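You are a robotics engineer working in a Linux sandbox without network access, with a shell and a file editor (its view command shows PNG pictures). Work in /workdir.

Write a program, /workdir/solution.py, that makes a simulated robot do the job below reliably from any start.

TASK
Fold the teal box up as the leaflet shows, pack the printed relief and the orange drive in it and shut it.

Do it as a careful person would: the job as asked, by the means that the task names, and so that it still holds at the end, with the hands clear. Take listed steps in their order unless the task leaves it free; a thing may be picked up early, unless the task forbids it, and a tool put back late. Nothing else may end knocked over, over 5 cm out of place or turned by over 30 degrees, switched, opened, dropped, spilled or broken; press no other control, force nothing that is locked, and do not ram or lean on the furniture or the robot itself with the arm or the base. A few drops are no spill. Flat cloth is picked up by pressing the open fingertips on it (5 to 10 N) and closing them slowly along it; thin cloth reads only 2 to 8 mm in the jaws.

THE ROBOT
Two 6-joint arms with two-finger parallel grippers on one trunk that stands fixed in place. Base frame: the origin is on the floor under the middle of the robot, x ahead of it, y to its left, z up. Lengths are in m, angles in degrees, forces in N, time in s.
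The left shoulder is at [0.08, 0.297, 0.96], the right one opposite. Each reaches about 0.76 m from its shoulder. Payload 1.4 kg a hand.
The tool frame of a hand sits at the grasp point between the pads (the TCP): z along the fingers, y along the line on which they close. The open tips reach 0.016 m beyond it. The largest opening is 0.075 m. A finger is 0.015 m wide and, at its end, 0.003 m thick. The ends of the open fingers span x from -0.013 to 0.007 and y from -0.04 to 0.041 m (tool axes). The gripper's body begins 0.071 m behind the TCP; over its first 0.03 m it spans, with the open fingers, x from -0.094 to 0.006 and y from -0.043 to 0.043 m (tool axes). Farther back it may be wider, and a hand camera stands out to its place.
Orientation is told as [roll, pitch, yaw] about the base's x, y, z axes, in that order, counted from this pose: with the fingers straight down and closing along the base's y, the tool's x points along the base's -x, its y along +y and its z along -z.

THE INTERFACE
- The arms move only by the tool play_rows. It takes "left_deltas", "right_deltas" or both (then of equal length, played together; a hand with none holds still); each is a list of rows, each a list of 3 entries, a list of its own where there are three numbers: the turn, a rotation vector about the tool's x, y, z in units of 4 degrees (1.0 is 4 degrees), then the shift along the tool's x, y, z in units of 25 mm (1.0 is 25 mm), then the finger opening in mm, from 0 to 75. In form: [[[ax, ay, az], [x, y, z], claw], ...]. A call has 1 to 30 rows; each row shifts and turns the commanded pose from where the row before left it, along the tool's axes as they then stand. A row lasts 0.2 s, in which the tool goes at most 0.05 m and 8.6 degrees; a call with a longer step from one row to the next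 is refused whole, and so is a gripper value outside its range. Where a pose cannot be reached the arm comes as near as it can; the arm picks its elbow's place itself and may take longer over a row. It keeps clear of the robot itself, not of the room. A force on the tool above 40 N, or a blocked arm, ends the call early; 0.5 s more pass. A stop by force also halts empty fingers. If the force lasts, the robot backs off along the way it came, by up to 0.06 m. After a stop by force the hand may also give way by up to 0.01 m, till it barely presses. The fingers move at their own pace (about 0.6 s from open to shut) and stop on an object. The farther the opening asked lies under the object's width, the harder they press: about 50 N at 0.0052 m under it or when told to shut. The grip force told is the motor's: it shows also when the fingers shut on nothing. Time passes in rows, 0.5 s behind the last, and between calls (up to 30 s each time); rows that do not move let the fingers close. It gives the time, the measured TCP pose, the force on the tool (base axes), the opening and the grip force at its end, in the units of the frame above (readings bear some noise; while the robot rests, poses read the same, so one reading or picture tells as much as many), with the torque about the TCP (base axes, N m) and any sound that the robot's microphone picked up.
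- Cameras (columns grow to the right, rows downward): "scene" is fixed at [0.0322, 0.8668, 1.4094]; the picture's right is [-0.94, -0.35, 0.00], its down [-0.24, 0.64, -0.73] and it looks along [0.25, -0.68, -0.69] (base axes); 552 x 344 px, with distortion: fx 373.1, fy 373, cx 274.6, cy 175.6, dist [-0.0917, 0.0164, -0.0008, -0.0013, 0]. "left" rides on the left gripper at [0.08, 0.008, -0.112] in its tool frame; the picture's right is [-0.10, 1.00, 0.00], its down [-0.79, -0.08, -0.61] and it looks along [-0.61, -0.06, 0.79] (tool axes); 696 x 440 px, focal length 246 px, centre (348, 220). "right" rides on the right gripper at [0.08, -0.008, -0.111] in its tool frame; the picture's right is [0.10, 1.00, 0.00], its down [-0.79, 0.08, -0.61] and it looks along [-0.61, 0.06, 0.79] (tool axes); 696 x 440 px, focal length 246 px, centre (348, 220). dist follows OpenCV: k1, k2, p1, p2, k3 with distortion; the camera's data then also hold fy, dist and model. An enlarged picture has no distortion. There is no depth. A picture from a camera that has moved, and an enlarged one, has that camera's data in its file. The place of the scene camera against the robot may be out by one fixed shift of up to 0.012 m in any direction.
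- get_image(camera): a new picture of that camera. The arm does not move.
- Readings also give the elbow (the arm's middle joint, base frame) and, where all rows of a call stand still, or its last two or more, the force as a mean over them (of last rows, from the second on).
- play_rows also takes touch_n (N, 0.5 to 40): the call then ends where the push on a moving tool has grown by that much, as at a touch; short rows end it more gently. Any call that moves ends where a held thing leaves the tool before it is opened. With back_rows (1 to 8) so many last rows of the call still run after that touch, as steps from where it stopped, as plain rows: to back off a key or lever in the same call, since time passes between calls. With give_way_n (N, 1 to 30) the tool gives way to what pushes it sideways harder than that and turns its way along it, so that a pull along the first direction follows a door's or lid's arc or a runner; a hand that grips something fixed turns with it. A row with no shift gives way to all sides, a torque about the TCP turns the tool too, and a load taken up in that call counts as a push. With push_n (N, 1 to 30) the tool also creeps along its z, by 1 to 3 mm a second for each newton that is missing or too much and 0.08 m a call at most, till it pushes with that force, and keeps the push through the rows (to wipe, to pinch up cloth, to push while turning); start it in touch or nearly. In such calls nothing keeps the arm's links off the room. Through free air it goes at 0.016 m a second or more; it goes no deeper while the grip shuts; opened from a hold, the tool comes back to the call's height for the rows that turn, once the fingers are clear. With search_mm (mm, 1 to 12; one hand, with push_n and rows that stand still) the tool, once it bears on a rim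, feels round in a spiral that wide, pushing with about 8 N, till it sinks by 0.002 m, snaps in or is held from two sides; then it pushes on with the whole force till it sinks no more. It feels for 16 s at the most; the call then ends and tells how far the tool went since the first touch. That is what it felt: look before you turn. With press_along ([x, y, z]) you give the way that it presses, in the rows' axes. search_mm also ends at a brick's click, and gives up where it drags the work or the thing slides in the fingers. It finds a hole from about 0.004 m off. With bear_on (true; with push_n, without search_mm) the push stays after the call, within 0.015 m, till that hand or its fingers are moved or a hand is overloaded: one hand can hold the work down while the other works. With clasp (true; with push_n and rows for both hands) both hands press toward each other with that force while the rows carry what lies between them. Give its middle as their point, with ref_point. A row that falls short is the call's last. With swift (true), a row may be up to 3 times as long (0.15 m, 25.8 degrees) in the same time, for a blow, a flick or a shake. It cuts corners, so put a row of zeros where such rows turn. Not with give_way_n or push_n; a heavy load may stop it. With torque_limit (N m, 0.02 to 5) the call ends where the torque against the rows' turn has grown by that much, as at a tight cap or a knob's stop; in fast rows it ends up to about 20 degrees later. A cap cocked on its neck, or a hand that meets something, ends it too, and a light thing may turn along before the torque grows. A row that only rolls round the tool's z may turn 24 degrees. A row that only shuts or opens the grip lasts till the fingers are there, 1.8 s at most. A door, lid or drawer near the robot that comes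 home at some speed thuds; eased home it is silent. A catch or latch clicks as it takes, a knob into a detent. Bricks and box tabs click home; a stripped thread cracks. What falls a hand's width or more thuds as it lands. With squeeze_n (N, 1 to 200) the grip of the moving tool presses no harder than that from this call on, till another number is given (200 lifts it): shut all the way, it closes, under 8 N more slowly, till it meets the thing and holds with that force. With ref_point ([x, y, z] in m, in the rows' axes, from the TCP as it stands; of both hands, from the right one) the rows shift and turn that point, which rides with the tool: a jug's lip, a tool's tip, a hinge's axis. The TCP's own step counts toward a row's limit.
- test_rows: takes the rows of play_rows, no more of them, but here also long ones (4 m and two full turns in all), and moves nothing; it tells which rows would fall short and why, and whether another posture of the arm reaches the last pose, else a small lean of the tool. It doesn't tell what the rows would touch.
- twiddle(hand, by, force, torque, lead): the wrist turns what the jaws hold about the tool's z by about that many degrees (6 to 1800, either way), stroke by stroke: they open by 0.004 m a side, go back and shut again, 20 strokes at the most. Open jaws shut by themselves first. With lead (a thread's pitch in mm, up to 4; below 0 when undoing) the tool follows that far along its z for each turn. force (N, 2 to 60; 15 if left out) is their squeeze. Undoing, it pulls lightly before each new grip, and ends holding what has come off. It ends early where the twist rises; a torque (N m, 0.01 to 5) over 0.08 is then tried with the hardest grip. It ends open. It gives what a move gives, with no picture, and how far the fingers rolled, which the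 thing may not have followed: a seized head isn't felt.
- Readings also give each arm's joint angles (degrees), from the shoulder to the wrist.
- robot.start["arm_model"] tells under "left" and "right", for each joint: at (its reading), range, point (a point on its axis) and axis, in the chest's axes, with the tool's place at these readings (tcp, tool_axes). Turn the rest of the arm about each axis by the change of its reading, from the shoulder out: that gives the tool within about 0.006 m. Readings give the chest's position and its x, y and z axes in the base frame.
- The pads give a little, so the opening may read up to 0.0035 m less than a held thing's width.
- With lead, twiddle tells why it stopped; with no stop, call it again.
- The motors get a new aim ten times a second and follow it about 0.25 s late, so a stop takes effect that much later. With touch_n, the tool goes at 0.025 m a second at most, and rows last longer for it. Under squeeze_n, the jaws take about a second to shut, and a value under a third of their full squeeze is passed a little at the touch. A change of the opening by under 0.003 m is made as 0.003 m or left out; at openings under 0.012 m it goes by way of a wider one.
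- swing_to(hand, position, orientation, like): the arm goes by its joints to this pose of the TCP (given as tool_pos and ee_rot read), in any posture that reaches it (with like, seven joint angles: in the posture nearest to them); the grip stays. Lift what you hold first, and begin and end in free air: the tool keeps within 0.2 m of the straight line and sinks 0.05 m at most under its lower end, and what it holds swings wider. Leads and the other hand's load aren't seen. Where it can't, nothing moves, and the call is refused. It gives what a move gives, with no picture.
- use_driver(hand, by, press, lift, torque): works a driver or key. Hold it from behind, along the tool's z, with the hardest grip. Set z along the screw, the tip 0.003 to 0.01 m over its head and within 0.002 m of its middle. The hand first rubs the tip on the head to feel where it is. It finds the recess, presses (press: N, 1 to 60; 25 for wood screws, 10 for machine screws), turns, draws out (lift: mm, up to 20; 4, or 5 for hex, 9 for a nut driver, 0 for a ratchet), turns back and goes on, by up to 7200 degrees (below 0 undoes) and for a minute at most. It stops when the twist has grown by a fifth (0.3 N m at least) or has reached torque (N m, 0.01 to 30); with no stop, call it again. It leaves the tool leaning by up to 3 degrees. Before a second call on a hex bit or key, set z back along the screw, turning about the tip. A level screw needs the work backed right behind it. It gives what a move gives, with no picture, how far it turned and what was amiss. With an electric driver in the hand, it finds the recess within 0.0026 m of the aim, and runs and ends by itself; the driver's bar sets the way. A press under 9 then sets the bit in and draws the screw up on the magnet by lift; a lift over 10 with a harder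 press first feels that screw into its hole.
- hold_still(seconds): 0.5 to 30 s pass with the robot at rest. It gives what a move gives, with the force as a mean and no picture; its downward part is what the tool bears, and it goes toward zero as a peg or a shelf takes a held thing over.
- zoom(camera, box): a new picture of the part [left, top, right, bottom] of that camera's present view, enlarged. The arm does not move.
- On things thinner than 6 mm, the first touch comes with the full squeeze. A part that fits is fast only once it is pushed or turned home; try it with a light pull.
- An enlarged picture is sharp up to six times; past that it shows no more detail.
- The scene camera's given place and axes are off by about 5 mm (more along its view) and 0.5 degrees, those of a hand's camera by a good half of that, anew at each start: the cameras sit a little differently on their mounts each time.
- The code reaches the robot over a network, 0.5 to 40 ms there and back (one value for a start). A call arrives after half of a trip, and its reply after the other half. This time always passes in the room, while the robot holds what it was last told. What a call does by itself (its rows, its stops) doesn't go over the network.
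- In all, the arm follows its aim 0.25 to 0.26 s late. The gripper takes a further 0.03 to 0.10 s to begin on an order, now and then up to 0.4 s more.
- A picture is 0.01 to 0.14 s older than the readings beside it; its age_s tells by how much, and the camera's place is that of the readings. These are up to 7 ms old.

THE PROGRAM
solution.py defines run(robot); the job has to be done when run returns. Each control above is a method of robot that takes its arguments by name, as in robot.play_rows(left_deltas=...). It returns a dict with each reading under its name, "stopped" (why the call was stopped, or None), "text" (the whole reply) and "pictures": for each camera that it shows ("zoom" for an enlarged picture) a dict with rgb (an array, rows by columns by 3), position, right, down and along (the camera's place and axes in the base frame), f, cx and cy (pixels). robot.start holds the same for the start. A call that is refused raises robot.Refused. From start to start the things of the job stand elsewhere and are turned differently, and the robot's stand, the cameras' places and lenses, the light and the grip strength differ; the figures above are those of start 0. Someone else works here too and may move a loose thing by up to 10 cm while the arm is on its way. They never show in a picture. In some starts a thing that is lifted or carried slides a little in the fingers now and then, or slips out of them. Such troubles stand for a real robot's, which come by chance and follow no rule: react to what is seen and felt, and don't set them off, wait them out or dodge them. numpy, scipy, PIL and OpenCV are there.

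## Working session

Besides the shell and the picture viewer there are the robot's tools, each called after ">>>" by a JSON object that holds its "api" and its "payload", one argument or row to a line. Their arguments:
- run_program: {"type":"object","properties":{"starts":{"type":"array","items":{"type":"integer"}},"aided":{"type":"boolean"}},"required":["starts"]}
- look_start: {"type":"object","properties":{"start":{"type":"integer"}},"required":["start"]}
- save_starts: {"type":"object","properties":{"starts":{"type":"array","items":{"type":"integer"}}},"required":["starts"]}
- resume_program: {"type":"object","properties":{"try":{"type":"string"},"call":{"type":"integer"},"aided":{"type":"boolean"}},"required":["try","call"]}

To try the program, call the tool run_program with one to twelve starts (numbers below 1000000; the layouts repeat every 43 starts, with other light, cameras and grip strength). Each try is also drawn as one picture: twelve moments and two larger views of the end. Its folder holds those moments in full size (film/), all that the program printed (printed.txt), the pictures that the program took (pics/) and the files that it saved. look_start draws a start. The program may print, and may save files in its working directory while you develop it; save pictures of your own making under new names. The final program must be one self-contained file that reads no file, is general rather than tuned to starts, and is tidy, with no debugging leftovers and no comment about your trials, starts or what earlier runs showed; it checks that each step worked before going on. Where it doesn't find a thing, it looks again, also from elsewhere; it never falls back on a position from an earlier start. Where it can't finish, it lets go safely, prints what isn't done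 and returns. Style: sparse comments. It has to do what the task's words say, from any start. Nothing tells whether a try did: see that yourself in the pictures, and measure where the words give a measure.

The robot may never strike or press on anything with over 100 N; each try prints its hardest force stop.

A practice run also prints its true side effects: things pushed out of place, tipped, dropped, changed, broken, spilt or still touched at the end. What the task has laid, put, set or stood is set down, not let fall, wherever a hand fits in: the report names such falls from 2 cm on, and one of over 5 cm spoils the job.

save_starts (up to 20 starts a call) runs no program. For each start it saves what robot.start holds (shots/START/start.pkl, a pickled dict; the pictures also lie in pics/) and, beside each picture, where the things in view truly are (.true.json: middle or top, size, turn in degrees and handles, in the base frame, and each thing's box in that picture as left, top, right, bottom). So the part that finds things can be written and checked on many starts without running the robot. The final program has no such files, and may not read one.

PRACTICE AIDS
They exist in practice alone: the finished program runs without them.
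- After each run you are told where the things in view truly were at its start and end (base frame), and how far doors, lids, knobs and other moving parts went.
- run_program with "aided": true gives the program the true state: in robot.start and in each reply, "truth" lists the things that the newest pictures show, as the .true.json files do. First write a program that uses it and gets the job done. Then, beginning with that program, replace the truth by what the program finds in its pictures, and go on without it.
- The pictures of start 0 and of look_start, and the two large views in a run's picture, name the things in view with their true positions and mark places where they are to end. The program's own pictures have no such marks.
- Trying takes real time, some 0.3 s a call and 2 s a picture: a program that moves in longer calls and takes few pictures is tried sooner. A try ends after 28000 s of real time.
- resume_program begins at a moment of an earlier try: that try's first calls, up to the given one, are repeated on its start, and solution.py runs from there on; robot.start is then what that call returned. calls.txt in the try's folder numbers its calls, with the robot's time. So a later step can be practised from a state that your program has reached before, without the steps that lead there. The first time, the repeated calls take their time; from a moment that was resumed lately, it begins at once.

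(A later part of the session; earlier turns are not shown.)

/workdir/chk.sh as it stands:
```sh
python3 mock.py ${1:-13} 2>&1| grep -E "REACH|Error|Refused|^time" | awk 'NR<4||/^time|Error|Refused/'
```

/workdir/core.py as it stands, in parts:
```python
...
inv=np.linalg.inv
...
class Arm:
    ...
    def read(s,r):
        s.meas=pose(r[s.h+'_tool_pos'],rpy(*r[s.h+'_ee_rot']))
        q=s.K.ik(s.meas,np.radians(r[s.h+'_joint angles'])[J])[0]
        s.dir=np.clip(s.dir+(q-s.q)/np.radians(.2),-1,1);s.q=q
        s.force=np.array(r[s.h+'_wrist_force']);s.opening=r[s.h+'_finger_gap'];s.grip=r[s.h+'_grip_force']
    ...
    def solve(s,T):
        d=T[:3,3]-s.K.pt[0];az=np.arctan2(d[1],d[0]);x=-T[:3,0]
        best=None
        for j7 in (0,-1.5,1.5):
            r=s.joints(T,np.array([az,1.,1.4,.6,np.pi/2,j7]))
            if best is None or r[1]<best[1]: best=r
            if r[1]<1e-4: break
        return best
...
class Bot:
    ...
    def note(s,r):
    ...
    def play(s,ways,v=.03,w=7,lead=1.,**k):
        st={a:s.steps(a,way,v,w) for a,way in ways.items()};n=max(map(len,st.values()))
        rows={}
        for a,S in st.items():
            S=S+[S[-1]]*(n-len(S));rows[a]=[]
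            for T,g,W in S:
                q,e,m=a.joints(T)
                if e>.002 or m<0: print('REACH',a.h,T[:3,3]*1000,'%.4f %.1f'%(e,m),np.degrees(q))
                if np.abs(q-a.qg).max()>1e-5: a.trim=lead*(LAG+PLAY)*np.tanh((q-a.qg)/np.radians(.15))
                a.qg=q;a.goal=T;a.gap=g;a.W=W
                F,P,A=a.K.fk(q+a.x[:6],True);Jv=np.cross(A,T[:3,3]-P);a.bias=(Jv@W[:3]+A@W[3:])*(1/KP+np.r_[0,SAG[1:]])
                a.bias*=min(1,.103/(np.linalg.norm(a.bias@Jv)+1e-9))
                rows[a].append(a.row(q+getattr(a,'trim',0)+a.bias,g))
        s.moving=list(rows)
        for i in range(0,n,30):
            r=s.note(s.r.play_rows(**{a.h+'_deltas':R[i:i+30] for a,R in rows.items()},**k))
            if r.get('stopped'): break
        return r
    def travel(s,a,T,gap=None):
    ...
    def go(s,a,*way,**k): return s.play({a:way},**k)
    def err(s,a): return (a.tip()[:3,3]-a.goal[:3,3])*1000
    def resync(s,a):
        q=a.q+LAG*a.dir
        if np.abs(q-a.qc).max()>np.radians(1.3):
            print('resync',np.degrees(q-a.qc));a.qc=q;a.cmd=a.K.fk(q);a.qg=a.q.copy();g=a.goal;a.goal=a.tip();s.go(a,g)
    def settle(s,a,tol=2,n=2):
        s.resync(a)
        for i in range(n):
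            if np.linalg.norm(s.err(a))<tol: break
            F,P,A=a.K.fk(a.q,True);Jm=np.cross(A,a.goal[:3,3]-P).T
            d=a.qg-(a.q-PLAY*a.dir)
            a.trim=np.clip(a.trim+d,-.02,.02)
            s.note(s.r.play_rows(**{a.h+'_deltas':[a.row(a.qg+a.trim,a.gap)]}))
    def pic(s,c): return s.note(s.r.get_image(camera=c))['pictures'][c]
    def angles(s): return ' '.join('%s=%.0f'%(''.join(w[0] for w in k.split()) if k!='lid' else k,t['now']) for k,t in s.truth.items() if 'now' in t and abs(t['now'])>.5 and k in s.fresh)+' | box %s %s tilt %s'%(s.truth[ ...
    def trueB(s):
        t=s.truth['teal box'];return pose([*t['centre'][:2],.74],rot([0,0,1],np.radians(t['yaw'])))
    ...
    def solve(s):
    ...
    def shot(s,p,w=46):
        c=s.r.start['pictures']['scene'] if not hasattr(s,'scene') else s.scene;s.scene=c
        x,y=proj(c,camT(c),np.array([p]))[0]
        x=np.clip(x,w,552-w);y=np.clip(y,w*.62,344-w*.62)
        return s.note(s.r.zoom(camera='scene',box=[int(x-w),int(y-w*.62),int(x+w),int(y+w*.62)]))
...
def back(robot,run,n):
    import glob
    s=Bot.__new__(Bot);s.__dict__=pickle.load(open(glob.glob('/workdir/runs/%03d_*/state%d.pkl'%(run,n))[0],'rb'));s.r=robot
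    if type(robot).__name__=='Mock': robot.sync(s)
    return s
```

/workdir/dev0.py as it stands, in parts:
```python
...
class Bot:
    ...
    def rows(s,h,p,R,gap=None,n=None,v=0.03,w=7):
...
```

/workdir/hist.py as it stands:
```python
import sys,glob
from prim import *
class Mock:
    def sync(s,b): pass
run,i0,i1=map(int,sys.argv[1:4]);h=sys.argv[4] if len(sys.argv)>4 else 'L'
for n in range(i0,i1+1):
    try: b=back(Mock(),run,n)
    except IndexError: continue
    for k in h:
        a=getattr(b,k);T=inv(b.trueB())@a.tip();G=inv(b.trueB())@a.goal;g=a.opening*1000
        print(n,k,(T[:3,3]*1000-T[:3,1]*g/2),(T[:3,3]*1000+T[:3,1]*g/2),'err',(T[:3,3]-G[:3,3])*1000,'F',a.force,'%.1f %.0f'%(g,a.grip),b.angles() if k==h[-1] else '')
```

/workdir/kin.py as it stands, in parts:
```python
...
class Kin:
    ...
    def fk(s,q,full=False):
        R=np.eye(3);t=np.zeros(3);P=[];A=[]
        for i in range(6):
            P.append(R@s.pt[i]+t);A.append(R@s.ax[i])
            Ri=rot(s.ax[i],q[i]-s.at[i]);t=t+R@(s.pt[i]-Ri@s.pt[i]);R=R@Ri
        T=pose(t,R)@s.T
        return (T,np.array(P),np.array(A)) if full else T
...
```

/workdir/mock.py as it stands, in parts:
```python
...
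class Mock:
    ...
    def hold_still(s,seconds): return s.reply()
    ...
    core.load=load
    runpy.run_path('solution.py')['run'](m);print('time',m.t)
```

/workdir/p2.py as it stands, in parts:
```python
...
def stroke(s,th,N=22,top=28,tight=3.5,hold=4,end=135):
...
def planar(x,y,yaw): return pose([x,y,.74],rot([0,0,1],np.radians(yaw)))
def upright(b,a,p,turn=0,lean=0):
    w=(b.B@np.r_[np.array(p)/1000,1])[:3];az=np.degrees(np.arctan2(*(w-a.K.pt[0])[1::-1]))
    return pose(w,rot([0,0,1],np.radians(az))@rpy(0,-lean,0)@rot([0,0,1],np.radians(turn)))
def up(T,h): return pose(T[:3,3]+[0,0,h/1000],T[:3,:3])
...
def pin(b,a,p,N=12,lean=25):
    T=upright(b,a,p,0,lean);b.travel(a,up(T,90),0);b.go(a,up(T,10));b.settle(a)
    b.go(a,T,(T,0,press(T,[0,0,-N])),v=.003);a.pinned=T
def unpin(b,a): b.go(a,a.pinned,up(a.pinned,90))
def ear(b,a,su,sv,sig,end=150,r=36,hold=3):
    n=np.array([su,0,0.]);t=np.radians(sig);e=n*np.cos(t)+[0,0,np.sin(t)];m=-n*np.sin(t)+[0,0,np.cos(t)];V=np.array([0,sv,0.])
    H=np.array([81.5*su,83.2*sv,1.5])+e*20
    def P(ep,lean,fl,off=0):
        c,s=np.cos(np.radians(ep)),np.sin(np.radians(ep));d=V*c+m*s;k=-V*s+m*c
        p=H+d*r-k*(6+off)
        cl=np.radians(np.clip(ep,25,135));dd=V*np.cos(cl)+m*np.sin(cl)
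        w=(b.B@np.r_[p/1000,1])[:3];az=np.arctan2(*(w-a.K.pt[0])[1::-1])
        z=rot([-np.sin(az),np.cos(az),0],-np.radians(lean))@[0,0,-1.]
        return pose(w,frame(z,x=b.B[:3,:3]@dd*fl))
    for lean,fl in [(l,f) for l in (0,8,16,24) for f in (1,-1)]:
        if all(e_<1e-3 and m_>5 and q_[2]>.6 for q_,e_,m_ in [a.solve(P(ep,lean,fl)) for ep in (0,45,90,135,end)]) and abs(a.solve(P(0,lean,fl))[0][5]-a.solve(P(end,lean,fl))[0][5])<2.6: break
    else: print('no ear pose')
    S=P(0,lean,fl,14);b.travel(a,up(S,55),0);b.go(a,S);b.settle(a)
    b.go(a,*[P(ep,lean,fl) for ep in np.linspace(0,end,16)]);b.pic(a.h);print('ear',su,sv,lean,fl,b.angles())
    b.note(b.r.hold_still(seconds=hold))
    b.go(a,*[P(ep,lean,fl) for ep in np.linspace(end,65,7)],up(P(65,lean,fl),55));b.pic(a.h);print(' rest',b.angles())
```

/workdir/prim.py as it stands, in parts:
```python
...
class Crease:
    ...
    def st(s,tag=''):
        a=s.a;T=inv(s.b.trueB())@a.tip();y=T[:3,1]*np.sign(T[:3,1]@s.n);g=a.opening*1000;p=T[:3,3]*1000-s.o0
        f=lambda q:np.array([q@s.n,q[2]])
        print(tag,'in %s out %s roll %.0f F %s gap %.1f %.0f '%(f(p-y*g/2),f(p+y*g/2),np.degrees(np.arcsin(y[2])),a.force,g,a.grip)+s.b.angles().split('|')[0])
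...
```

>>> {"api": "resume_program", "payload": {
  "try": "runs/045_start13",
  "call": 85,
  "aided": true
}}

```text
start 13: the program ran to its end; ended at 231 s after 54 calls; force stops 0; side effects: none; picture: runs/048_start13/film.png
truly, at the start (base frame, m): teal box middle [0.419, 0.055, 0.741], turned -10.0 degrees; printed relief middle [0.403, -0.168, 0.752], turned 171.0 degrees; teal box inside top [0.419, 0.056, 0.743], turned -10.0 degrees; orange drive middle [0.538, -0.239, 0.749], turned 114.0 degrees; teal box left side middle [0.317, 0.073, 0.741], turned to 0.0 degrees (shut 90.0, open 0.0); teal box left back ear middle [0.337, 0.179, 0.741], turned to 0.0 degrees (shut 90.0, open 0.0); teal box left front ear middle [0.298, -0.035, 0.741], turned to -0.0 degrees (shut 90.0, open 0.0); teal box back wall middle [0.438, 0.161, 0.741], turned to -0.0 degrees (shut 90.0, open 0.0); teal box front wall middle [0.399, -0.052, 0.741], turned to -0.0 degrees (shut 90.0, open 0.0); teal box wall top middle [0.395, -0.076, 0.741], turned to 0.0 degrees (shut 90.0, open 0.0); teal box inner wall middle [0.39, -0.1, 0.741], turned to 0.0 degrees (shut 90.0, open 0.0); teal box right side middle [0.52, 0.036, 0.741], turned to 0.0 degrees (shut 90.0, open 0.0); teal box left lid wing middle [0.365, 0.282, 0.741], turned to 0.0 degrees (shut 90.0, open 0.0); teal box right back ear middle [0.539, 0.142, 0.741], turned to 0.0 degrees (shut 90.0, open 0.0); teal box lid middle [0.457, 0.262, 0.741], turned to 0.0 degrees (shut 90.0, open 0.0); teal box right front ear middle [0.5, -0.072, 0.741], turned to -0.0 degrees (shut 90.0, open 0.0)
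truly, at the end (base frame, m): teal box middle [0.385, 0.082, 0.741], turned -9.0 degrees; printed relief middle [0.403, -0.168, 0.752], turned 171.0 degrees; teal box inside top [0.385, 0.083, 0.743], turned -9.0 degrees; orange drive middle [0.538, -0.239, 0.749], turned 114.0 degrees; teal box left back ear middle [0.317, 0.201, 0.763], turned to -0.8 degrees (shut 90.0, open 0.0); teal box left side middle [0.301, 0.095, 0.763], turned to 80.4 degrees (shut 90.0, open 0.0); teal box back wall middle [0.402, 0.188, 0.742], turned to 0.1 degrees (shut 90.0, open 0.0); teal box right back ear middle [0.486, 0.174, 0.763], turned to -0.1 degrees (shut 90.0, open 0.0); teal box right side middle [0.469, 0.068, 0.763], turned to 80.9 degrees (shut 90.0, open 0.0); teal box left front ear middle [0.283, -0.014, 0.763], turned to -0.8 degrees (shut 90.0, open 0.0); teal box left lid wing middle [0.326, 0.308, 0.742], turned to 0.0 degrees (shut 90.0, open 0.0); teal box lid middle [0.418, 0.29, 0.742], turned to -0.2 degrees (shut 90.0, open 0.0); teal box front wall middle [0.368, -0.025, 0.742], turned to 0.3 degrees (shut 90.0, open 0.0); teal box wall top middle [0.364, -0.05, 0.742], turned to -0.0 degrees (shut 90.0, open 0.0); teal box right front ear middle [0.451, -0.041, 0.763], turned to -0.1 degrees (shut 90.0, open 0.0); teal box right lid wing middle [0.511, 0.278, 0.742], turned to 0.1 degrees (shut 90.0, open 0.0)
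truly, parts that move: teal box left side turns from 90 (shut) to 0 (open) degrees: 0 at the start, 0 to 138.1 on the way, 80.4 at the end; teal box left back ear turns from 90 (shut) to 0 (open) degrees: 0 at the start, -7.7 to 0.3 on the way, -0.8 at the end; teal box left front ear turns from 90 (shut) to 0 (open) degrees: -0 at the start, -7.7 to 0.4 on the way, -0.8 at the end; teal box back wall turns from 90 (shut) to 0 (open) degrees: -0 at the start, -0 to 0.3 on the way, 0.1 at the end; teal box front wall turns from 90 (shut) to 0 (open) degrees: -0 at the start, -0 to 0.6 on the way, 0.3 at the end; teal box wall top turns from 90 (shut) to 0 (open) degrees: 0 at the start, 0 to 0 on the way, -0 at the end; teal box inner wall turns from 90 (shut) to 0 (open) degrees: 0 at the start, 0 to 0 on the way, -0 at the end; teal box right side turns from 90 (shut) to 0 (open) degrees: 0 at the start, 0 to 81.5 on the way, 80.9 at the end
drag rs=81 | box [0.39, 0.082, 0.741] -9.0 tilt 0
sq in [-23.   4.] out [43.7  1.8] roll -2 F [ 0.   0.  22.1] gap 66.7 16 rs=81 
roll 64 49 in [-23.2   5.5] out [25.2 30.5] roll 27 F [ 0.7  1.7 18. ] gap 54.5 0 ls=12 rs=81 
rest in [-24.5  17.4] out [50.4 17.2] roll -0 F [ 0.9 -1.1  0.2] gap 74.9 0 ls=12 rs=81 
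 box [0.388, 0.082, 0.741] -9.0 tilt 0
sq in [-26.    4.6] out [40.1  3.9] roll -1 F [-1.8 -1.1 25. ] gap 66.1 17 ls=14 rs=81 
roll 55 57 in [-22.4   5.2] out [27.6 32.2] roll 28 F [-1.9 -0.2 22.8] gap 56.8 2 ls=60 rs=81 
rest in [-28.1  15.9] out [46.9 15.4] roll -0 F [ 1.6 -0.3 -0.6] gap 75.0 0 ls=31 rs=81 
 box [0.387, 0.082, 0.741] -9.0 tilt 0
sq in [-27.7   4.6] out [36.1  4.1] roll -0 F [-0.5 -0.2 22.5] gap 63.8 10 ls=33 fw=1 rs=81 
roll 45 83 in [-26.4   5.3] out [13.7 26.2] roll 28 F [-1.4 -0.6 21.4] gap 45.2 0 ls=88 fw=1 rs=81 
rest in [-29.1  16.4] out [45.6 16. ] roll -0 F [ 1.8 -0.9 -0.2] gap 74.7 0 ls=49 rs=81 
 box [0.387, 0.082, 0.741] -9.0 tilt 0
sq in [-40.2   3.9] out [21.2  2.5] roll -1 F [ 0.7 -0.8 21. ] gap 61.4 2 ls=60 fw=1 rs=81 
roll 45 92 in [-40.2   5.3] out [ 0.3 26.7] roll 28 F [-1.9  0.9 21.5] gap 45.8 0 ls=105 fw=1 rs=81 
over in [-34.7   5.7] out [-13.3  17.7] roll 29 F [-1.4 -0.4 21.7] gap 24.5 5 ls=138 lbe=-6 lfe=-6 rs=81 
rest in [-42.1  13.9] out [32.9 13.1] roll -1 F [ 1.  -0.3 -0.4] gap 75.0 0 ls=79 rs=81 
 box [0.386, 0.082, 0.741] -9.0 tilt 0
over in [-54.8   5. ] out [-19.8  24.2] roll 29 F [-1.   0.1 17.8] gap 39.9 3 ls=136 lbe=-4 lfe=-4 rs=81 
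rest in [-59.9  54.8] out [15.1 54.5] roll -0 F [ 0.7 -0.7 -0.5] gap 75.0 0 ls=80 lbe=-1 lfe=-1 rs=81 
ls=80 lbe=-1 lfe=-1 rs=81 | box [0.385, 0.082, 0.741] -9.0 tilt 0 139
```

```bash
cd /workdir
cat > solution.py <<'E'
import sys; sys.path.insert(0,'/workdir')
from p2 import *
def run(robot):
    b=back(robot,48,139);L,R=b.L,b.R;b.B=b.trueB()
    b.travel(L,up(upright(b,L,(0,150,3)),110),0)
    pin(b,R,(0,-60,3),10)
    for su in (1,-1): ear(b,L,su,1,81)
    unpin(b,R);b.travel(R,up(upright(b,R,(0,-200,3)),120),0);b.B=b.trueB()
    pin(b,L,(0,60,3),10)
    for su in (1,-1): ear(b,R,su,-1,81)
    b.shot(b.B[:3,3],80);print(b.n)
E
sh chk.sh; python3 mock.py 13 | grep "^ear\|no ear" | cut -c1-20
```

```text
time 78.30000000000047
ear 1 1 0 1  | box [
ear -1 1 0 -1  | box
ear 1 -1 0 1  | box 
no ear pose
ear -1 -1 24 -1  | b
```

```bash
cd /workdir && python3 - <<'E'
s=open('p2.py').read()
s=s[:s.index('def ear(')]+'''def ear(b,a,su,sv,sig,end=150,r=36,hold=3):
    n=np.array([su,0,0.]);t=np.radians(sig);e=n*np.cos(t)+[0,0,np.sin(t)];m=-n*np.sin(t)+[0,0,np.cos(t)];V=np.array([0,sv,0.])
    H=np.array([81.5*su,83.2*sv,1.5])+e*20
    def P(ep,lean,off=0):
        c,s=np.cos(np.radians(ep)),np.sin(np.radians(ep));d=V*c+m*s;k=-V*s+m*c
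        p=H+d*r-k*(6+off);x=b.B[:3,:3]@upright(b,a,p)[:3,:3].T[0]*0+upright(b,a,p)[:3,0]
        mid=(np.degrees(np.arctan2(b.B[1,0],b.B[0,0])-np.arctan2(-x[1],-x[0]))+180)%360-180
        return upright(b,a,p,-np.clip(mid+su*sv*(np.clip(ep,25,135)-90),-106,106),lean)
    for lean in (0,8,16,24):
        if all(e_<1e-3 and m_>5 and q_[2]>.6 for q_,e_,m_ in [a.solve(P(ep,lean)) for ep in (0,45,90,135,end)]): break
    else: print('no ear pose')
    S=P(0,lean,14);b.travel(a,up(S,55),0);b.go(a,S);b.settle(a)
    b.go(a,*[P(ep,lean) for ep in np.linspace(0,end,16)]);b.pic(a.h);print('ear',su,sv,lean,[np.degrees(np.arctan2(*(-P(ep,0)[1::-1,0]))).round() for ep in (0,90,150)],b.angles())
    b.note(b.r.hold_still(seconds=hold))
    b.go(a,*[P(ep,lean) for ep in np.linspace(end,65,7)],up(P(65,lean),55));b.pic(a.h);print(' rest',b.angles())
'''
open('p2.py','w').write(s)
E
sh chk.sh; python3 mock.py 13 | grep "^ear\|no ear" | cut -c1-90
```

```text
time 78.10000000000046
ear 1 1 0 [np.float64(-74.0), np.float64(-9.0), np.float64(36.0)]  | box [0.419, 0.055, 0.
ear -1 1 0 [np.float64(56.0), np.float64(-9.0), np.float64(-54.0)]  | box [0.419, 0.055, 0
ear 1 -1 0 [np.float64(56.0), np.float64(-9.0), np.float64(-54.0)]  | box [0.419, 0.055, 0
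ear -1 -1 0 [np.float64(-54.0), np.float64(-9.0), np.float64(36.0)]  | box [0.419, 0.055, 
```

```bash
cd /workdir && sed -i 's/,\[np.degrees(np.arctan2(\*(-P(ep,0)\[1::-1,0\]))).round() for ep in (0,90,150)\]//' p2.py && sh chk.sh
```

```text
time 78.10000000000046
```

>>> {"api": "resume_program", "payload": {
  "try": "runs/048_start13",
  "call": 139,
  "aided": true
}}

```text
start 13: the program ran to its end; ended at 324 s after 50 calls; force stops 0; side effects: scan box is still touched; scan box left front ear is still touched; picture: runs/049_start13/film.png
truly, at the start (base frame, m): teal box middle [0.419, 0.055, 0.741], turned -10.0 degrees; printed relief middle [0.403, -0.168, 0.752], turned 171.0 degrees; teal box inside top [0.419, 0.056, 0.743], turned -10.0 degrees; orange drive middle [0.538, -0.239, 0.749], turned 114.0 degrees; teal box left side middle [0.317, 0.073, 0.741], turned to 0.0 degrees (shut 90.0, open 0.0); teal box left back ear middle [0.337, 0.179, 0.741], turned to 0.0 degrees (shut 90.0, open 0.0); teal box left front ear middle [0.298, -0.035, 0.741], turned to -0.0 degrees (shut 90.0, open 0.0); teal box back wall middle [0.438, 0.161, 0.741], turned to -0.0 degrees (shut 90.0, open 0.0); teal box front wall middle [0.399, -0.052, 0.741], turned to -0.0 degrees (shut 90.0, open 0.0); teal box wall top middle [0.395, -0.076, 0.741], turned to 0.0 degrees (shut 90.0, open 0.0); teal box inner wall middle [0.39, -0.1, 0.741], turned to 0.0 degrees (shut 90.0, open 0.0); teal box right side middle [0.52, 0.036, 0.741], turned to 0.0 degrees (shut 90.0, open 0.0); teal box left lid wing middle [0.365, 0.282, 0.741], turned to 0.0 degrees (shut 90.0, open 0.0); teal box right back ear middle [0.539, 0.142, 0.741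], turned to 0.0 degrees (shut 90.0, open 0.0); teal box lid middle [0.457, 0.262, 0.741], turned to 0.0 degrees (shut 90.0, open 0.0); teal box right front ear middle [0.5, -0.072, 0.741], turned to -0.0 degrees (shut 90.0, open 0.0)
truly, at the end (base frame, m): teal box middle [0.409, 0.093, 0.741], turned 5.0 degrees; printed relief middle [0.403, -0.168, 0.752], turned 171.0 degrees; teal box inside top [0.408, 0.095, 0.743], turned 5.0 degrees; orange drive middle [0.538, -0.239, 0.749], turned 114.0 degrees; teal box left front ear middle [0.325, -0.024, 0.761], turned to 14.3 degrees (shut 90.0, open 0.0); teal box back wall middle [0.4, 0.201, 0.741], turned to 0.1 degrees (shut 90.0, open 0.0); teal box right back ear middle [0.464, 0.189, 0.767], turned to 70.4 degrees (shut 90.0, open 0.0); teal box left back ear middle [0.313, 0.187, 0.767], turned to 40.4 degrees (shut 90.0, open 0.0); teal box left side middle [0.311, 0.085, 0.756], turned to 41.5 degrees (shut 90.0, open 0.0); teal box right side middle [0.494, 0.1, 0.763], turned to 78.8 degrees (shut 90.0, open 0.0); teal box wall top middle [0.42, -0.04, 0.742], turned to -0.0 degrees (shut 90.0, open 0.0); teal box front wall middle [0.418, -0.015, 0.742], turned to 0.2 degrees (shut 90.0, open 0.0); teal box inner wall middle [0.422, -0.064, 0.742], turned to -0.0 degrees (shut 90.0, open 0.0); teal box lid middle [0.391, 0.303, 0.742], turned to -0.1 degrees (shut 90.0, open 0.0); teal box left lid wing middle [0.298, 0.298, 0.742], turned to 0.0 degrees (shut 90.0, open 0.0); teal box right lid wing middle [0.484, 0.314, 0.742], turned to 0.1 degrees (shut 90.0, open 0.0)
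truly, parts that move: teal box left side turns from 90 (shut) to 0 (open) degrees: 0 at the start, 0 to 138.1 on the way, 41.5 at the end; teal box left back ear turns from 90 (shut) to 0 (open) degrees: 0 at the start, -7.7 to 48.9 on the way, 40.4 at the end; teal box left front ear turns from 90 (shut) to 0 (open) degrees: -0 at the start, -7.7 to 15.2 on the way, 14.3 at the end; teal box back wall turns from 90 (shut) to 0 (open) degrees: -0 at the start, -0 to 0.3 on the way, 0.1 at the end; teal box front wall turns from 90 (shut) to 0 (open) degrees: -0 at the start, -0 to 0.6 on the way, 0.2 at the end; teal box wall top turns from 90 (shut) to 0 (open) degrees: 0 at the start, 0 to 0 on the way, -0 at the end; teal box inner wall turns from 90 (shut) to 0 (open) degrees: 0 at the start, 0 to 0 on the way, -0 at the end; teal box right side turns from 90 (shut) to 0 (open) degrees: 0 at the start, 0 to 81.5 on the way, 78.8 at the end
ear 1 1 0 ls=80 lbe=-1 lfe=-1 rs=74 rbe=124 | box [0.385, 0.082, 0.741] -9.0 tilt 0
 rest ls=80 lbe=-1 lfe=-1 rs=74 rbe=71 | box [0.385, 0.081, 0.741] -9.0 tilt 0
ear -1 1 0 ls=80 lbe=49 lfe=-1 rs=74 rbe=71 | box [0.385, 0.081, 0.741] -9.0 tilt 0
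 rest ls=79 lbe=40 lfe=-1 rs=74 rbe=71 | box [0.385, 0.081, 0.741] -9.0 tilt 0
ear 1 -1 0 ls=79 lbe=40 lfe=-1 rs=82 rbe=71 rfe=139 | box [0.385, 0.081, 0.741] -9.0 tilt 0
 rest ls=79 lbe=40 rs=79 rbe=71 rfe=79 | box [0.385, 0.081, 0.741] -9.0 tilt 0
resync [-0.6 -2.1  0.1  3.3 -3.2 -1.2]
STOP right hand out of reach, approached as far as the arm can: row 18 (row 18: the arm would meet the other arm; short by 0.003 m and 5.0 degrees)
right joints allow a turn about the tool's z of: [70.0, 0.0]
chest position: [-0.0002, -0.0001, 0.96]
chest axes: [[1.0, 0.0, 0.0002], [0.0, 1.0, 0.0002], [-0.0002, -0.0002, 1.0]]
ear -1 -1 0 ls=41 lbe=40 lfe=15 rs=79 rbe=70 rfe=78 | box [0.409, 0.093, 0.741] 5.0 tilt 0
STOP right hand out of reach, approached as far as the arm can: row 1 (row 1: the arm would meet the other arm; short by 0.016 m and 7.0 degrees)
right joints allow a turn about the tool's z of: [70.0, 0.0]
chest position: [-0.0002, -0.0001, 0.96]
chest axes: [[1.0, 0.0, 0.0002], [0.0, 1.0, 0.0002], [-0.0002, -0.0002, 1.0]]
 rest ls=42 lbe=40 lfe=14 rs=79 rbe=70 rfe=78 | box [0.409, 0.093, 0.741] 5.0 tilt 0
189
```

```bash
cd /workdir && python3 hist.py 49 147 165 L | cut -c1-150;  python3 hist.py 49 178 189 R | cut -c1-150
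```

```text
147 L [104.7 121.4  19.6] [104.7 121.4  19.6] err [0.3 2.2 1.5] F [ 0.1 -1.5  0.1] 0.0 34 ls=80 lbe=-1 lfe=-1 rs=81 | box [0.385, 0.082, 0.741] -9.0 t
148 L [104.5 120.   18.3] [104.5 120.   18.3] err [0.1 0.8 0.2] F [0.6 0.5 0.6] 0.0 34 ls=80 lbe=-1 lfe=-1 rs=81 | box [0.385, 0.082, 0.741] -9.0 tilt
149 L [56.6 58.2 29.3] [56.6 58.2 29.3] err [-5.1  3.2  4.4] F [-2.4  1.8  0.5] 0.0 34 ls=80 lbe=-1 lfe=-1 rs=74 rbe=124 | box [0.385, 0.082, 0.741] -
150 L [56.6 58.2 29.3] [56.6 58.2 29.3] err [-5.1  3.2  4.4] F [-2.4  1.8  0.5] 0.0 34 ls=80 lbe=-1 lfe=-1 rs=74 rbe=124 | box [0.385, 0.082, 0.741] -
151 L [57.  59.1 29.6] [57.  59.1 29.6] err [-4.5  3.1  4.7] F [-0.8  0.6  0.7] 0.0 34 ls=80 lbe=-1 lfe=-1 rs=74 rbe=125 | box [0.385, 0.081, 0.741] -
152 L [ 55.3 106.6  84.6] [ 55.3 106.6  84.6] err [0.6 1.7 3.7] F [-0.8  0.1 -0.5] 0.0 34 ls=80 lbe=-1 lfe=-1 rs=74 rbe=71 | box [0.385, 0.081, 0.741]
153 L [ 55.3 106.6  84.6] [ 55.3 106.6  84.6] err [0.6 1.7 3.7] F [-0.8  0.1 -0.5] 0.0 34 ls=80 lbe=-1 lfe=-1 rs=74 rbe=71 | box [0.385, 0.081, 0.741]
154 L [-104.1  123.5   75.4] [-104.1  123.5   75.4] err [0.4 3.3 2.2] F [ 0.6  0.6 -0.5] 0.0 33 ls=80 lbe=-1 lfe=-1 rs=74 rbe=71 | box [0.385, 0.081, 
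155 L [-105.4  123.1   21.1] [-105.4  123.1   21.1] err [-0.8  2.9  3. ] F [-0.1 -0.3  1. ] 0.0 34 ls=80 lbe=-1 lfe=-1 rs=74 rbe=71 | box [0.385, 0.08
156 L [-107.4  122.5   17.4] [-107.4  122.5   17.4] err [-2.8  2.3 -0.7] F [0.2 0.9 0.6] 0.0 34 ls=80 lbe=-1 lfe=-1 rs=74 rbe=71 | box [0.385, 0.081, 
157 L [-104.3  121.    17.6] [-104.3  121.    17.6] err [ 0.2  0.8 -0.5] F [-0.9 -0.1  1.3] 0.0 34 ls=80 lbe=-1 lfe=-1 rs=74 rbe=71 | box [0.385, 0.08
158 L [-28.4  84.5  31.8] [-28.4  84.5  31.8] err [33.5 28.5  6.9] F [10.8  6.7 -0.4] 0.0 33 ls=80 lbe=49 lfe=-1 rs=74 rbe=71 | box [0.385, 0.081, 0.7
159 L [-28.4  84.5  31.8] [-28.4  84.5  31.8] err [33.5 28.5  6.9] F [10.8  6.7 -0.4] 0.0 33 ls=80 lbe=49 lfe=-1 rs=74 rbe=71 | box [0.385, 0.081, 0.7
160 L [-28.7  84.6  31.5] [-28.7  84.6  31.5] err [33.2 28.6  6.6] F [9.1 8.6 0.3] 0.0 34 ls=80 lbe=49 lfe=-1 rs=74 rbe=71 | box [0.385, 0.081, 0.741]
161 L [-51.6 107.3  83.5] [-51.6 107.3  83.5] err [3.5 2.5 2.5] F [1.2 0.2 0. ] 0.0 34 ls=79 lbe=40 lfe=-1 rs=74 rbe=71 | box [0.385, 0.081, 0.741] -9
162 L [-51.6 107.3  83.5] [-51.6 107.3  83.5] err [3.5 2.5 2.5] F [1.2 0.2 0. ] 0.0 34 ls=79 lbe=40 lfe=-1 rs=74 rbe=71 | box [0.385, 0.081, 0.741] -9
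163 L [-51.8 108.   83.6] [-51.8 108.   83.6] err [3.3 3.1 2.6] F [ 0.8  0.7 -0.1] 0.0 34 ls=79 lbe=40 lfe=-1 rs=74 rbe=71 | box [0.385, 0.081, 0.741]
164 L [-51.8 108.   83.6] [-51.8 108.   83.6] err [3.3 3.1 2.6] F [-0.1  0.8 -1.5] 0.0 34 ls=79 lbe=40 lfe=-1 rs=74 rbe=71 | box [0.385, 0.081, 0.741]
165 L [ 0.4 62.9 95.3] [ 0.4 62.9 95.3] err [0.4 3.  2.3] F [ 2.  -1.2 -0.4] 0.0 34 ls=79 lbe=40 lfe=-1 rs=74 rbe=71 | box [0.385, 0.081, 0.741] -9.0 
178 R [  58.8 -109.9   81.8] [  58.8 -109.9   81.8] err [ 3.9 -6.1  0.9] F [-0.4  0.6 -0.6] 0.0 42 ls=79 lbe=40 rs=79 rbe=71 rfe=79 | box [0.385, 0.08
179 R [-102.3 -124.3   72.9] [-102.3 -124.3   72.9] err [ 2.1 -5.  -0.2] F [-0.1  1.8 -0.7] 0.0 41 ls=79 lbe=40 rs=79 rbe=71 rfe=79 | box [0.385, 0.08
180 R [-113.7 -123.    32.8] [-113.7 -123.    32.8] err [-9.3 -3.8 14.7] F [-3.3 -1.6  8.2] 0.0 41 ls=66 lbe=40 rs=79 rbe=71 rfe=79 | box [0.385, 0.08
181 R [-126.8 -125.8   15.9] [-126.8 -125.8   15.9] err [-17.7  -6.   -2.2] F [-5.  -1.1  7. ] 0.0 42 ls=32 lbe=40 rs=79 rbe=70 rfe=79 | box [0.388, 0
182 R [-131.9 -123.3   11.1] [-131.9 -123.3   11.1] err [-8.8 -9.  -7.1] F [-4.7 -0.8  3.3] 0.0 42 ls=26 lbe=40 rs=79 rbe=70 rfe=79 | box [0.394, 0.08
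183 R [-131.8 -122.9   11.4] [-131.8 -122.9   11.4] err [-5.8 -9.7 -6.7] F [-3.2 -0.8  3.2] 0.0 41 ls=27 lbe=40 rs=79 rbe=70 rfe=79 | box [0.395, 0.08
184 R [-123.9 -126.9   29.1] [-123.9 -126.9   29.1] err [0. 0. 0.] F [-3.9 -7.8  6.2] 0.0 41 ls=41 lbe=40 rs=79 rbe=70 rfe=78 | box [0.409, 0.093, 0.7
185 R [-123.9 -126.9   29.1] [-123.9 -126.9   29.1] err [0. 0. 0.] F [-3.9 -7.8  6.2] 0.0 41 ls=41 lbe=40 lfe=15 rs=79 rbe=70 rfe=78 | box [0.409, 0.0
186 R [-123.7 -126.8   29.1] [-123.7 -126.8   29.1] err [ 0.2  0.1 -0. ] F [-3.2 -6.4  5.5] 0.0 41 ls=41 lbe=40 lfe=14 rs=79 rbe=70 rfe=78 | box [0.40
187 R [-123.5 -126.8   29.1] [-123.5 -126.8   29.1] err [0. 0. 0.] F [-2.4 -7.3  5.6] 0.0 41 ls=42 lbe=40 lfe=14 rs=79 rbe=70 rfe=78 | box [0.409, 0.0
188 R [-123.5 -126.8   29.1] [-123.5 -126.8   29.1] err [0. 0. 0.] F [-2.4 -7.3  5.6] 0.0 41 ls=42 lbe=40 lfe=14 rs=79 rbe=70 rfe=78 | box [0.409, 0.0
189 R [-123.5 -126.8   29.1] [-123.5 -126.8   29.1] err [0. 0. 0.] F [-2.4 -7.3  5.6] 0.0 41 ls=42 lbe=40 lfe=14 rs=79 rbe=70 rfe=78 | box [0.409, 0.0
```

View /workdir/runs/049_start13/film.png

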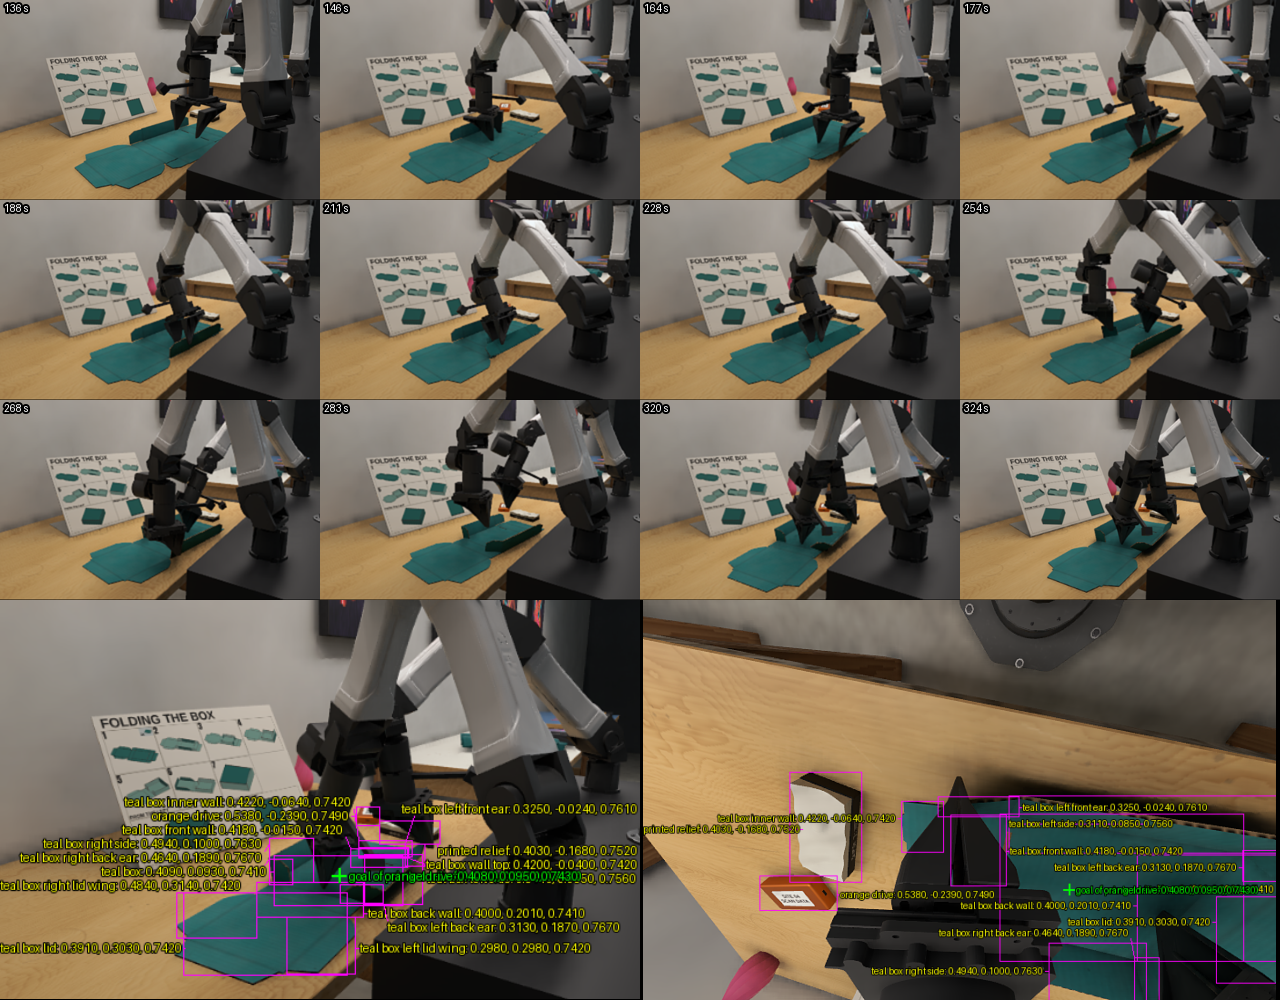

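```bash
cd /workdir
python3 - <<'E'
s=open('p2.py').read()
s=s[:s.index('def ear(')]+'''def heading(b,a,p,beta,lean=0):
    x=upright(b,a,p)[:3,0];d=beta+np.degrees(np.arctan2(b.B[1,0],b.B[0,0])-np.arctan2(-x[1],-x[0]))
    return upright(b,a,p,-np.clip((d+180)%360-180,-104,104),lean)
def ear(b,a,su,sv,sig,end=150,r=36,hold=3):
    n=np.array([su,0,0.]);t=np.radians(sig);e=n*np.cos(t)+[0,0,np.sin(t)];m=-n*np.sin(t)+[0,0,np.cos(t)];V=np.array([0,sv,0.])
    H=np.array([81.5*su,83.2*sv,1.5])+e*14
    def P(ep,lean,off=0):
        c,s=np.cos(np.radians(ep)),np.sin(np.radians(ep));d=V*c+m*s;k=-V*s+m*c
        return heading(b,a,H+d*r-k*(6+off),sv*90,lean)
    for lean in (0,8,16,24):
        if all(e_<1e-3 and m_>5 and q_[2]>.6 for q_,e_,m_ in [a.solve(P(ep,lean)) for ep in (0,45,90,135,end)]): break
    else: print('no ear pose')
    over=max(0,(inv(b.B)@P(0,lean))[0,0]*su)*34
    S=P(0,lean,16+over);b.travel(a,up(S,60),0);b.go(a,S);b.settle(a)
    b.go(a,*[P(ep,lean) for ep in np.linspace(0,end,16)]);b.pic(a.h);print('ear',su,sv,lean,b.err(a),b.angles())
    b.note(b.r.hold_still(seconds=hold))
    b.go(a,*[P(ep,lean) for ep in np.linspace(end,60,7)],up(P(60,lean),60));b.pic(a.h);print(' rest',b.angles())
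def balls(a,T=None):
    T=a.goal if T is None else T;g=a.gap/2;B=[]
    for sy in (1,-1):
        for h,r,xs in ((4,5,(0,)),(14,7,(-1,-11)),(28,8,(-2,-14,-26)),(44,11,(-5,-22,-40)),(62,14,(-8,-32,-56,-78))): B+=[(x,sy*(g+r*.6),-h,r) for x in xs]
    B+=[(x,y,-100,20) for x in (-12,-44,-76) for y in (-30,0,30)]+[(-44,0,z,36) for z in (-135,-170,-205)]+[(80,0,-128,22),(45,0,-140,12),(10,0,-150,12)]
    B=np.array(B,float)/1000;F,P,A=a.K.fk(a.qg,True)
    arm=[np.r_[P[3],.05],np.r_[P[4],.045]]+[np.r_[P[3]+(P[2]-P[3])*t,.042] for t in (.25,.5,.75,1)]
    return np.vstack([np.c_[B[:,:3]@T[:3,:3].T+T[:3,3],B[:,3]],arm])
def apart(b):
    A,C=balls(b.L),balls(b.R);return (np.linalg.norm(A[:,None,:3]-C[:,:3],axis=2)-A[:,None,3]-C[:,3]).min()*1000
'''
open('p2.py','w').write(s)
s=open('core.py').read()
s=s.replace("""                rows[a].append(""","""                if hasattr(s,'watch'): s.watch(a)
                rows[a].append(""")
open('core.py','w').write(s)
s=open('mock.py').read()
s=s.replace("    runpy.run_path","""    import p2
    lo={}
    def watch(s,a):
        d=p2.apart(s)
        if d<25: lo[s.n]=min(lo.get(s.n,99),round(d))
        w=a.K.fk(a.q*0+a.qg+a.bias,True)[1][3:]
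        if w[:,0].min()<.23: lo[-s.n]=round(w[:,0].min()*1000)
    core.Bot.watch=watch
    runpy.run_path""").replace("print('time',m.t)","print('time',m.t,lo)")
open('mock.py','w').write(s)
E
cat > solution.py <<'E'
import sys; sys.path.insert(0,'/workdir')
from p2 import *
def run(robot):
    b=back(robot,48,139);L,R=b.L,b.R;b.B=b.trueB()
    b.travel(L,up(upright(b,L,(0,150,3)),110),0)
    pin(b,R,(0,-75,3),14,35)
    for su in (1,-1): ear(b,L,su,1,81)
    unpin(b,R);b.travel(R,up(upright(b,R,(0,-200,3)),120),0);b.B=b.trueB()
    pin(b,L,(0,70,3),14,35)
    for su in (1,-1): ear(b,R,su,-1,78)
    b.shot(b.B[:3,3],80);print(b.n)
E
sh chk.sh
```

```text
time 65.7000000000003 {155: 15, 158: 15, 169: -2, 172: -2}
```

```bash
cd /workdir && sed -i 's/pin(b,L,(0,70,3),14,35)/pin(b,L,(0,105,3),16,35)/; s/pin(b,R,(0,-75,3),14,35)/pin(b,R,(0,-105,3),16,35)/' solution.py && sh chk.sh
```

```text
time 65.3000000000003 {}
```

>>> {"api": "resume_program", "payload": {
  "try": "runs/048_start13",
  "call": 139,
  "aided": true
}}

```text
start 13: the program ran to its end; ended at 313 s after 46 calls; force stops 0; side effects: scan box back is still touched; picture: runs/050_start13/film.png
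truly, at the start (base frame, m): teal box middle [0.419, 0.055, 0.741], turned -10.0 degrees; printed relief middle [0.403, -0.168, 0.752], turned 171.0 degrees; teal box inside top [0.419, 0.056, 0.743], turned -10.0 degrees; orange drive middle [0.538, -0.239, 0.749], turned 114.0 degrees; teal box left side middle [0.317, 0.073, 0.741], turned to 0.0 degrees (shut 90.0, open 0.0); teal box left back ear middle [0.337, 0.179, 0.741], turned to 0.0 degrees (shut 90.0, open 0.0); teal box left front ear middle [0.298, -0.035, 0.741], turned to -0.0 degrees (shut 90.0, open 0.0); teal box back wall middle [0.438, 0.161, 0.741], turned to -0.0 degrees (shut 90.0, open 0.0); teal box front wall middle [0.399, -0.052, 0.741], turned to -0.0 degrees (shut 90.0, open 0.0); teal box wall top middle [0.395, -0.076, 0.741], turned to 0.0 degrees (shut 90.0, open 0.0); teal box inner wall middle [0.39, -0.1, 0.741], turned to 0.0 degrees (shut 90.0, open 0.0); teal box right side middle [0.52, 0.036, 0.741], turned to 0.0 degrees (shut 90.0, open 0.0); teal box left lid wing middle [0.365, 0.282, 0.741], turned to 0.0 degrees (shut 90.0, open 0.0); teal box right back ear middle [0.539, 0.142, 0.741], turned to 0.0 degrees (shut 90.0, open 0.0); teal box lid middle [0.457, 0.262, 0.741], turned to 0.0 degrees (shut 90.0, open 0.0); teal box right front ear middle [0.5, -0.072, 0.741], turned to -0.0 degrees (shut 90.0, open 0.0)
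truly, at the end (base frame, m): teal box middle [0.386, 0.082, 0.742], turned -9.0 degrees; printed relief middle [0.403, -0.168, 0.752], turned 171.0 degrees; teal box inside top [0.386, 0.084, 0.743], turned -9.0 degrees; orange drive middle [0.538, -0.239, 0.749], turned 114.0 degrees; teal box back wall middle [0.403, 0.189, 0.741], turned to 0.1 degrees (shut 90.0, open 0.0); teal box left back ear middle [0.338, 0.179, 0.768], turned to 78.6 degrees (shut 90.0, open 0.0); teal box left front ear middle [0.314, 0.007, 0.769], turned to 84.6 degrees (shut 90.0, open 0.0); teal box right back ear middle [0.463, 0.158, 0.769], turned to 80.0 degrees (shut 90.0, open 0.0); teal box lid middle [0.419, 0.291, 0.742], turned to 0.2 degrees (shut 90.0, open 0.0); teal box front wall middle [0.369, -0.025, 0.742], turned to -0.3 degrees (shut 90.0, open 0.0); teal box wall top middle [0.365, -0.05, 0.742], turned to 0.1 degrees (shut 90.0, open 0.0); teal box inner wall middle [0.362, -0.074, 0.742], turned to 0.0 degrees (shut 90.0, open 0.0); teal box left side middle [0.301, 0.095, 0.763], turned to 76.9 degrees (shut 90.0, open 0.0); teal box left lid wing middle [0.327, 0.308, 0.742], turned to 0.1 degrees (shut 90.0, open 0.0); teal box right front ear middle [0.434, -0.011, 0.77], turned to 86.2 degrees (shut 90.0, open 0.0); teal box right lid wing middle [0.512, 0.279, 0.742], turned to 0.1 degrees (shut 90.0, open 0.0)
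truly, parts that move: teal box left side turns from 90 (shut) to 0 (open) degrees: 0 at the start, 0 to 82.1 on the way, 76.9 at the end; teal box left back ear turns from 90 (shut) to 0 (open) degrees: 0 at the start, -0.8 to 138.6 on the way, 78.6 at the end; teal box left front ear turns from 90 (shut) to 0 (open) degrees: -0 at the start, -0.8 to 148.3 on the way, 84.6 at the end; teal box back wall turns from 90 (shut) to 0 (open) degrees: -0 at the start, -0.4 to 0.1 on the way, 0.1 at the end; teal box front wall turns from 90 (shut) to 0 (open) degrees: -0 at the start, -0.3 to 0.3 on the way, -0.3 at the end; teal box wall top turns from 90 (shut) to 0 (open) degrees: 0 at the start, 0 to 0.1 on the way, 0.1 at the end; teal box inner wall turns from 90 (shut) to 0 (open) degrees: 0 at the start, 0 to 0 on the way, 0 at the end; teal box right side turns from 90 (shut) to 0 (open) degrees: 0 at the start, 0 to 80.9 on the way, 73.8 at the end
ear 1 1 0 [0.4 3.6 1.5] ls=80 lbe=-1 lfe=-1 rs=81 rbe=140 | box [0.385, 0.082, 0.742] -9.0 tilt 0
 rest ls=80 lbe=-1 lfe=-1 rs=80 rbe=80 | box [0.385, 0.082, 0.742] -9.0 tilt 0
ear -1 1 0 [2.8 4.9 1.1] ls=82 lbe=139 lfe=-1 rs=80 rbe=80 | box [0.385, 0.082, 0.742] -9.0 tilt 0
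 rest ls=80 lbe=79 lfe=-1 rs=80 rbe=80 | box [0.385, 0.082, 0.742] -9.0 tilt 0
resync [-0.2 -1.   1.7 -0.3  0.4  0.2]
ear 1 -1 0 [-1.6 -6.4 -0.7] ls=80 lbe=79 rs=75 rbe=80 rfe=151 | box [0.386, 0.082, 0.741] -9.0 tilt 0
 rest ls=80 lbe=79 rs=74 rbe=80 rfe=86 | box [0.386, 0.082, 0.741] -9.0 tilt 0
ear -1 -1 0 [ 2.9 -0.6  1.4] ls=77 lbe=79 lfe=148 rbe=80 rfe=86 | box [0.386, 0.082, 0.742] -9.0 tilt 0
 rest ls=77 lbe=79 lfe=85 rbe=80 rfe=86 | box [0.386, 0.082, 0.742] -9.0 tilt 0
185
```

```bash
cd /workdir
cat >> p2.py <<'E'
def now(b,n): return b.truth.get(n,{}).get('now',0)
def chain(al,g1,g2,r):
    d=lambda t:np.array([np.cos(np.radians(t)),np.sin(np.radians(t))])
    return np.array([0,1.5])+42.9*d(al)+6.8*d(al+g1)+r*d(al+g1+g2),al+g1+g2
def front_up(b,a,g):
    c=Crease(b,a,[-15,-86.6],[0,-1],43,sx=-1)
    def G(al,ga,gap,cmd=None,r=16):
        p,psi=chain(al,ga,ga,r);ph=psi-90;q=p-gap/2*np.array([np.cos(np.radians(ph)),np.sin(np.radians(ph))])
        return c.P(q[0],q[1],ph,gap,cmd)
    S=G(0,g,30);b.go(a,(G(0,g,30,r=55)[0],30));b.settle(a);b.go(a,S);b.settle(a)
    b.go(a,*[G(0,g,3,0)]*6,squeeze_n=15);c.st('grip')
    b.go(a,*[G(al,g+(12-g)*al/92,3,0) for al in np.linspace(6,92,16)]);b.pic(a.h);c.st('up');b.shot(b.B[:3,3],80)
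    b.note(b.r.hold_still(seconds=5))
    b.go(a,*[G(al,12+(92-al)/4,3,0) for al in np.linspace(92,55,6)],*[G(55,21,3,30)]*3,G(55,21,30,r=55));b.pic(a.h);c.st('rest')
def front_over(b,a,al,g1,g2):
    c=Crease(b,a,[-15,-86.6],[0,-1],43,sx=-1)
    def face(al,g1,g2,r,off=0):
        p,psi=chain(al,g1,g2,r);t=np.radians(psi);return p+(2.5+off)*np.array([np.sin(t),-np.cos(t)])
    A=face(al,g1,g2,16,12)
    b.go(a,c.P(A[0]+15,95,-20,40));b.go(a,c.P(*A,-25,40));b.settle(a)
    way=[c.P(*face(al+(90-al)*t,g1+(32-g1)*t,g2+(32-g2)*t,16+4*t),-25,40) for t in np.linspace(0,1,7)]
    b.go(a,*way);b.pic(a.h);c.st('push')
    for part in (((38,21,-30),(45,22,-32),(52,23,-28)),((60,24,-22),(68,25,-16),(75,25,-10)),((82,25,-5),(90,25,0))):
        way=[]
        for ga,r,ph in part:
            A=face(90,ga,ga,r,-1);way.append(c.P(*A,ph,(1.5-A[0])/np.cos(np.radians(ph))))
        b.go(a,*way,v=.005,squeeze_n=25);b.pic(a.h);c.st(ga)
    b.go(a,*[c.P(*A,0,9.8,5)]*4);b.pic(a.h);c.st('clamp');b.shot(b.B[:3,3],80)
    b.go(a,*[c.P(A[0]-10,A[1],0,30)]*3,c.P(A[0]-10,80,0,30));b.pic(a.h);c.st('rest');print(b.angles())
E
cat > solution.py <<'E'
import sys; sys.path.insert(0,'/workdir')
from p2 import *
def run(robot):
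    b=back(robot,50,185);L,R=b.L,b.R;b.B=b.trueB()
    unpin(b,L);pin(b,L,(0,72,3),16,38)
    c=Crease(b,R,[-15,-133],[0,-1],43.6,sx=-1);b.travel(R,c.P(-30,75,0,75));b.resync(R)
    for i in range(5 if type(robot).__name__!='Mock' else 1):
        b.pic('right');th=now(b,'wall top')+now(b,'inner wall')
        if th>55: break
        if th<7: c.stroke(th)
        else: stroke(c,th,end=125)
    print(b.n)
    b.B=b.trueB();front_up(b,R,max(th/2,30));print(b.n)
    b.B=b.trueB();front_over(b,R,now(b,'front wall') or 50,now(b,'wall top') or 20,now(b,'inner wall') or 20)
    print(b.n)
E
sh chk.sh
```

```text
REACH right [357.3   3.2 805.8] 0.1217 0.9 [ 46.6  74.   22.5  87.1 100.6  56.4]
REACH right [358.2   8.8 805.4] 0.1264 2.1 [ 47.6  74.6  23.5  85.9 102.1  58.1]
    if np.linalg.norm(a)*4>8.6 or np.linalg.norm(d)>2: raise s.Refused('step')
Mock.Refused: step
```

```bash
cd /workdir && cat > t1.py <<'E'
from p2 import *
class Mock:
    def sync(s,b): pass
b=back(Mock(),50,185);a=b.R
for By in (.08,.04,0,-.04):
  for Bx in (.36,.39):
    b.B=planar(Bx,By,0);c=Crease(b,a,[-15,-86.6],[0,-1],43,sx=-1);o=[]
    for w,z in ((20,3),(0,60)):
        for ph in range(0,60,2):
            q,e,m=a.solve(c.P(w,z,ph,10)[0])
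            if e>1e-3 or m<3 or q[2]<.5: break
        o.append(ph-2)
    print(By,Bx,o)
E
python3 t1.py
```

```text
0.08 0.36 [30, 22]
0.08 0.39 [26, 18]
0.04 0.36 [36, 28]
0.04 0.39 [32, 24]
0 0.36 [44, 36]
0 0.39 [40, 32]
-0.04 0.36 [50, 42]
-0.04 0.39 [48, 38]
```

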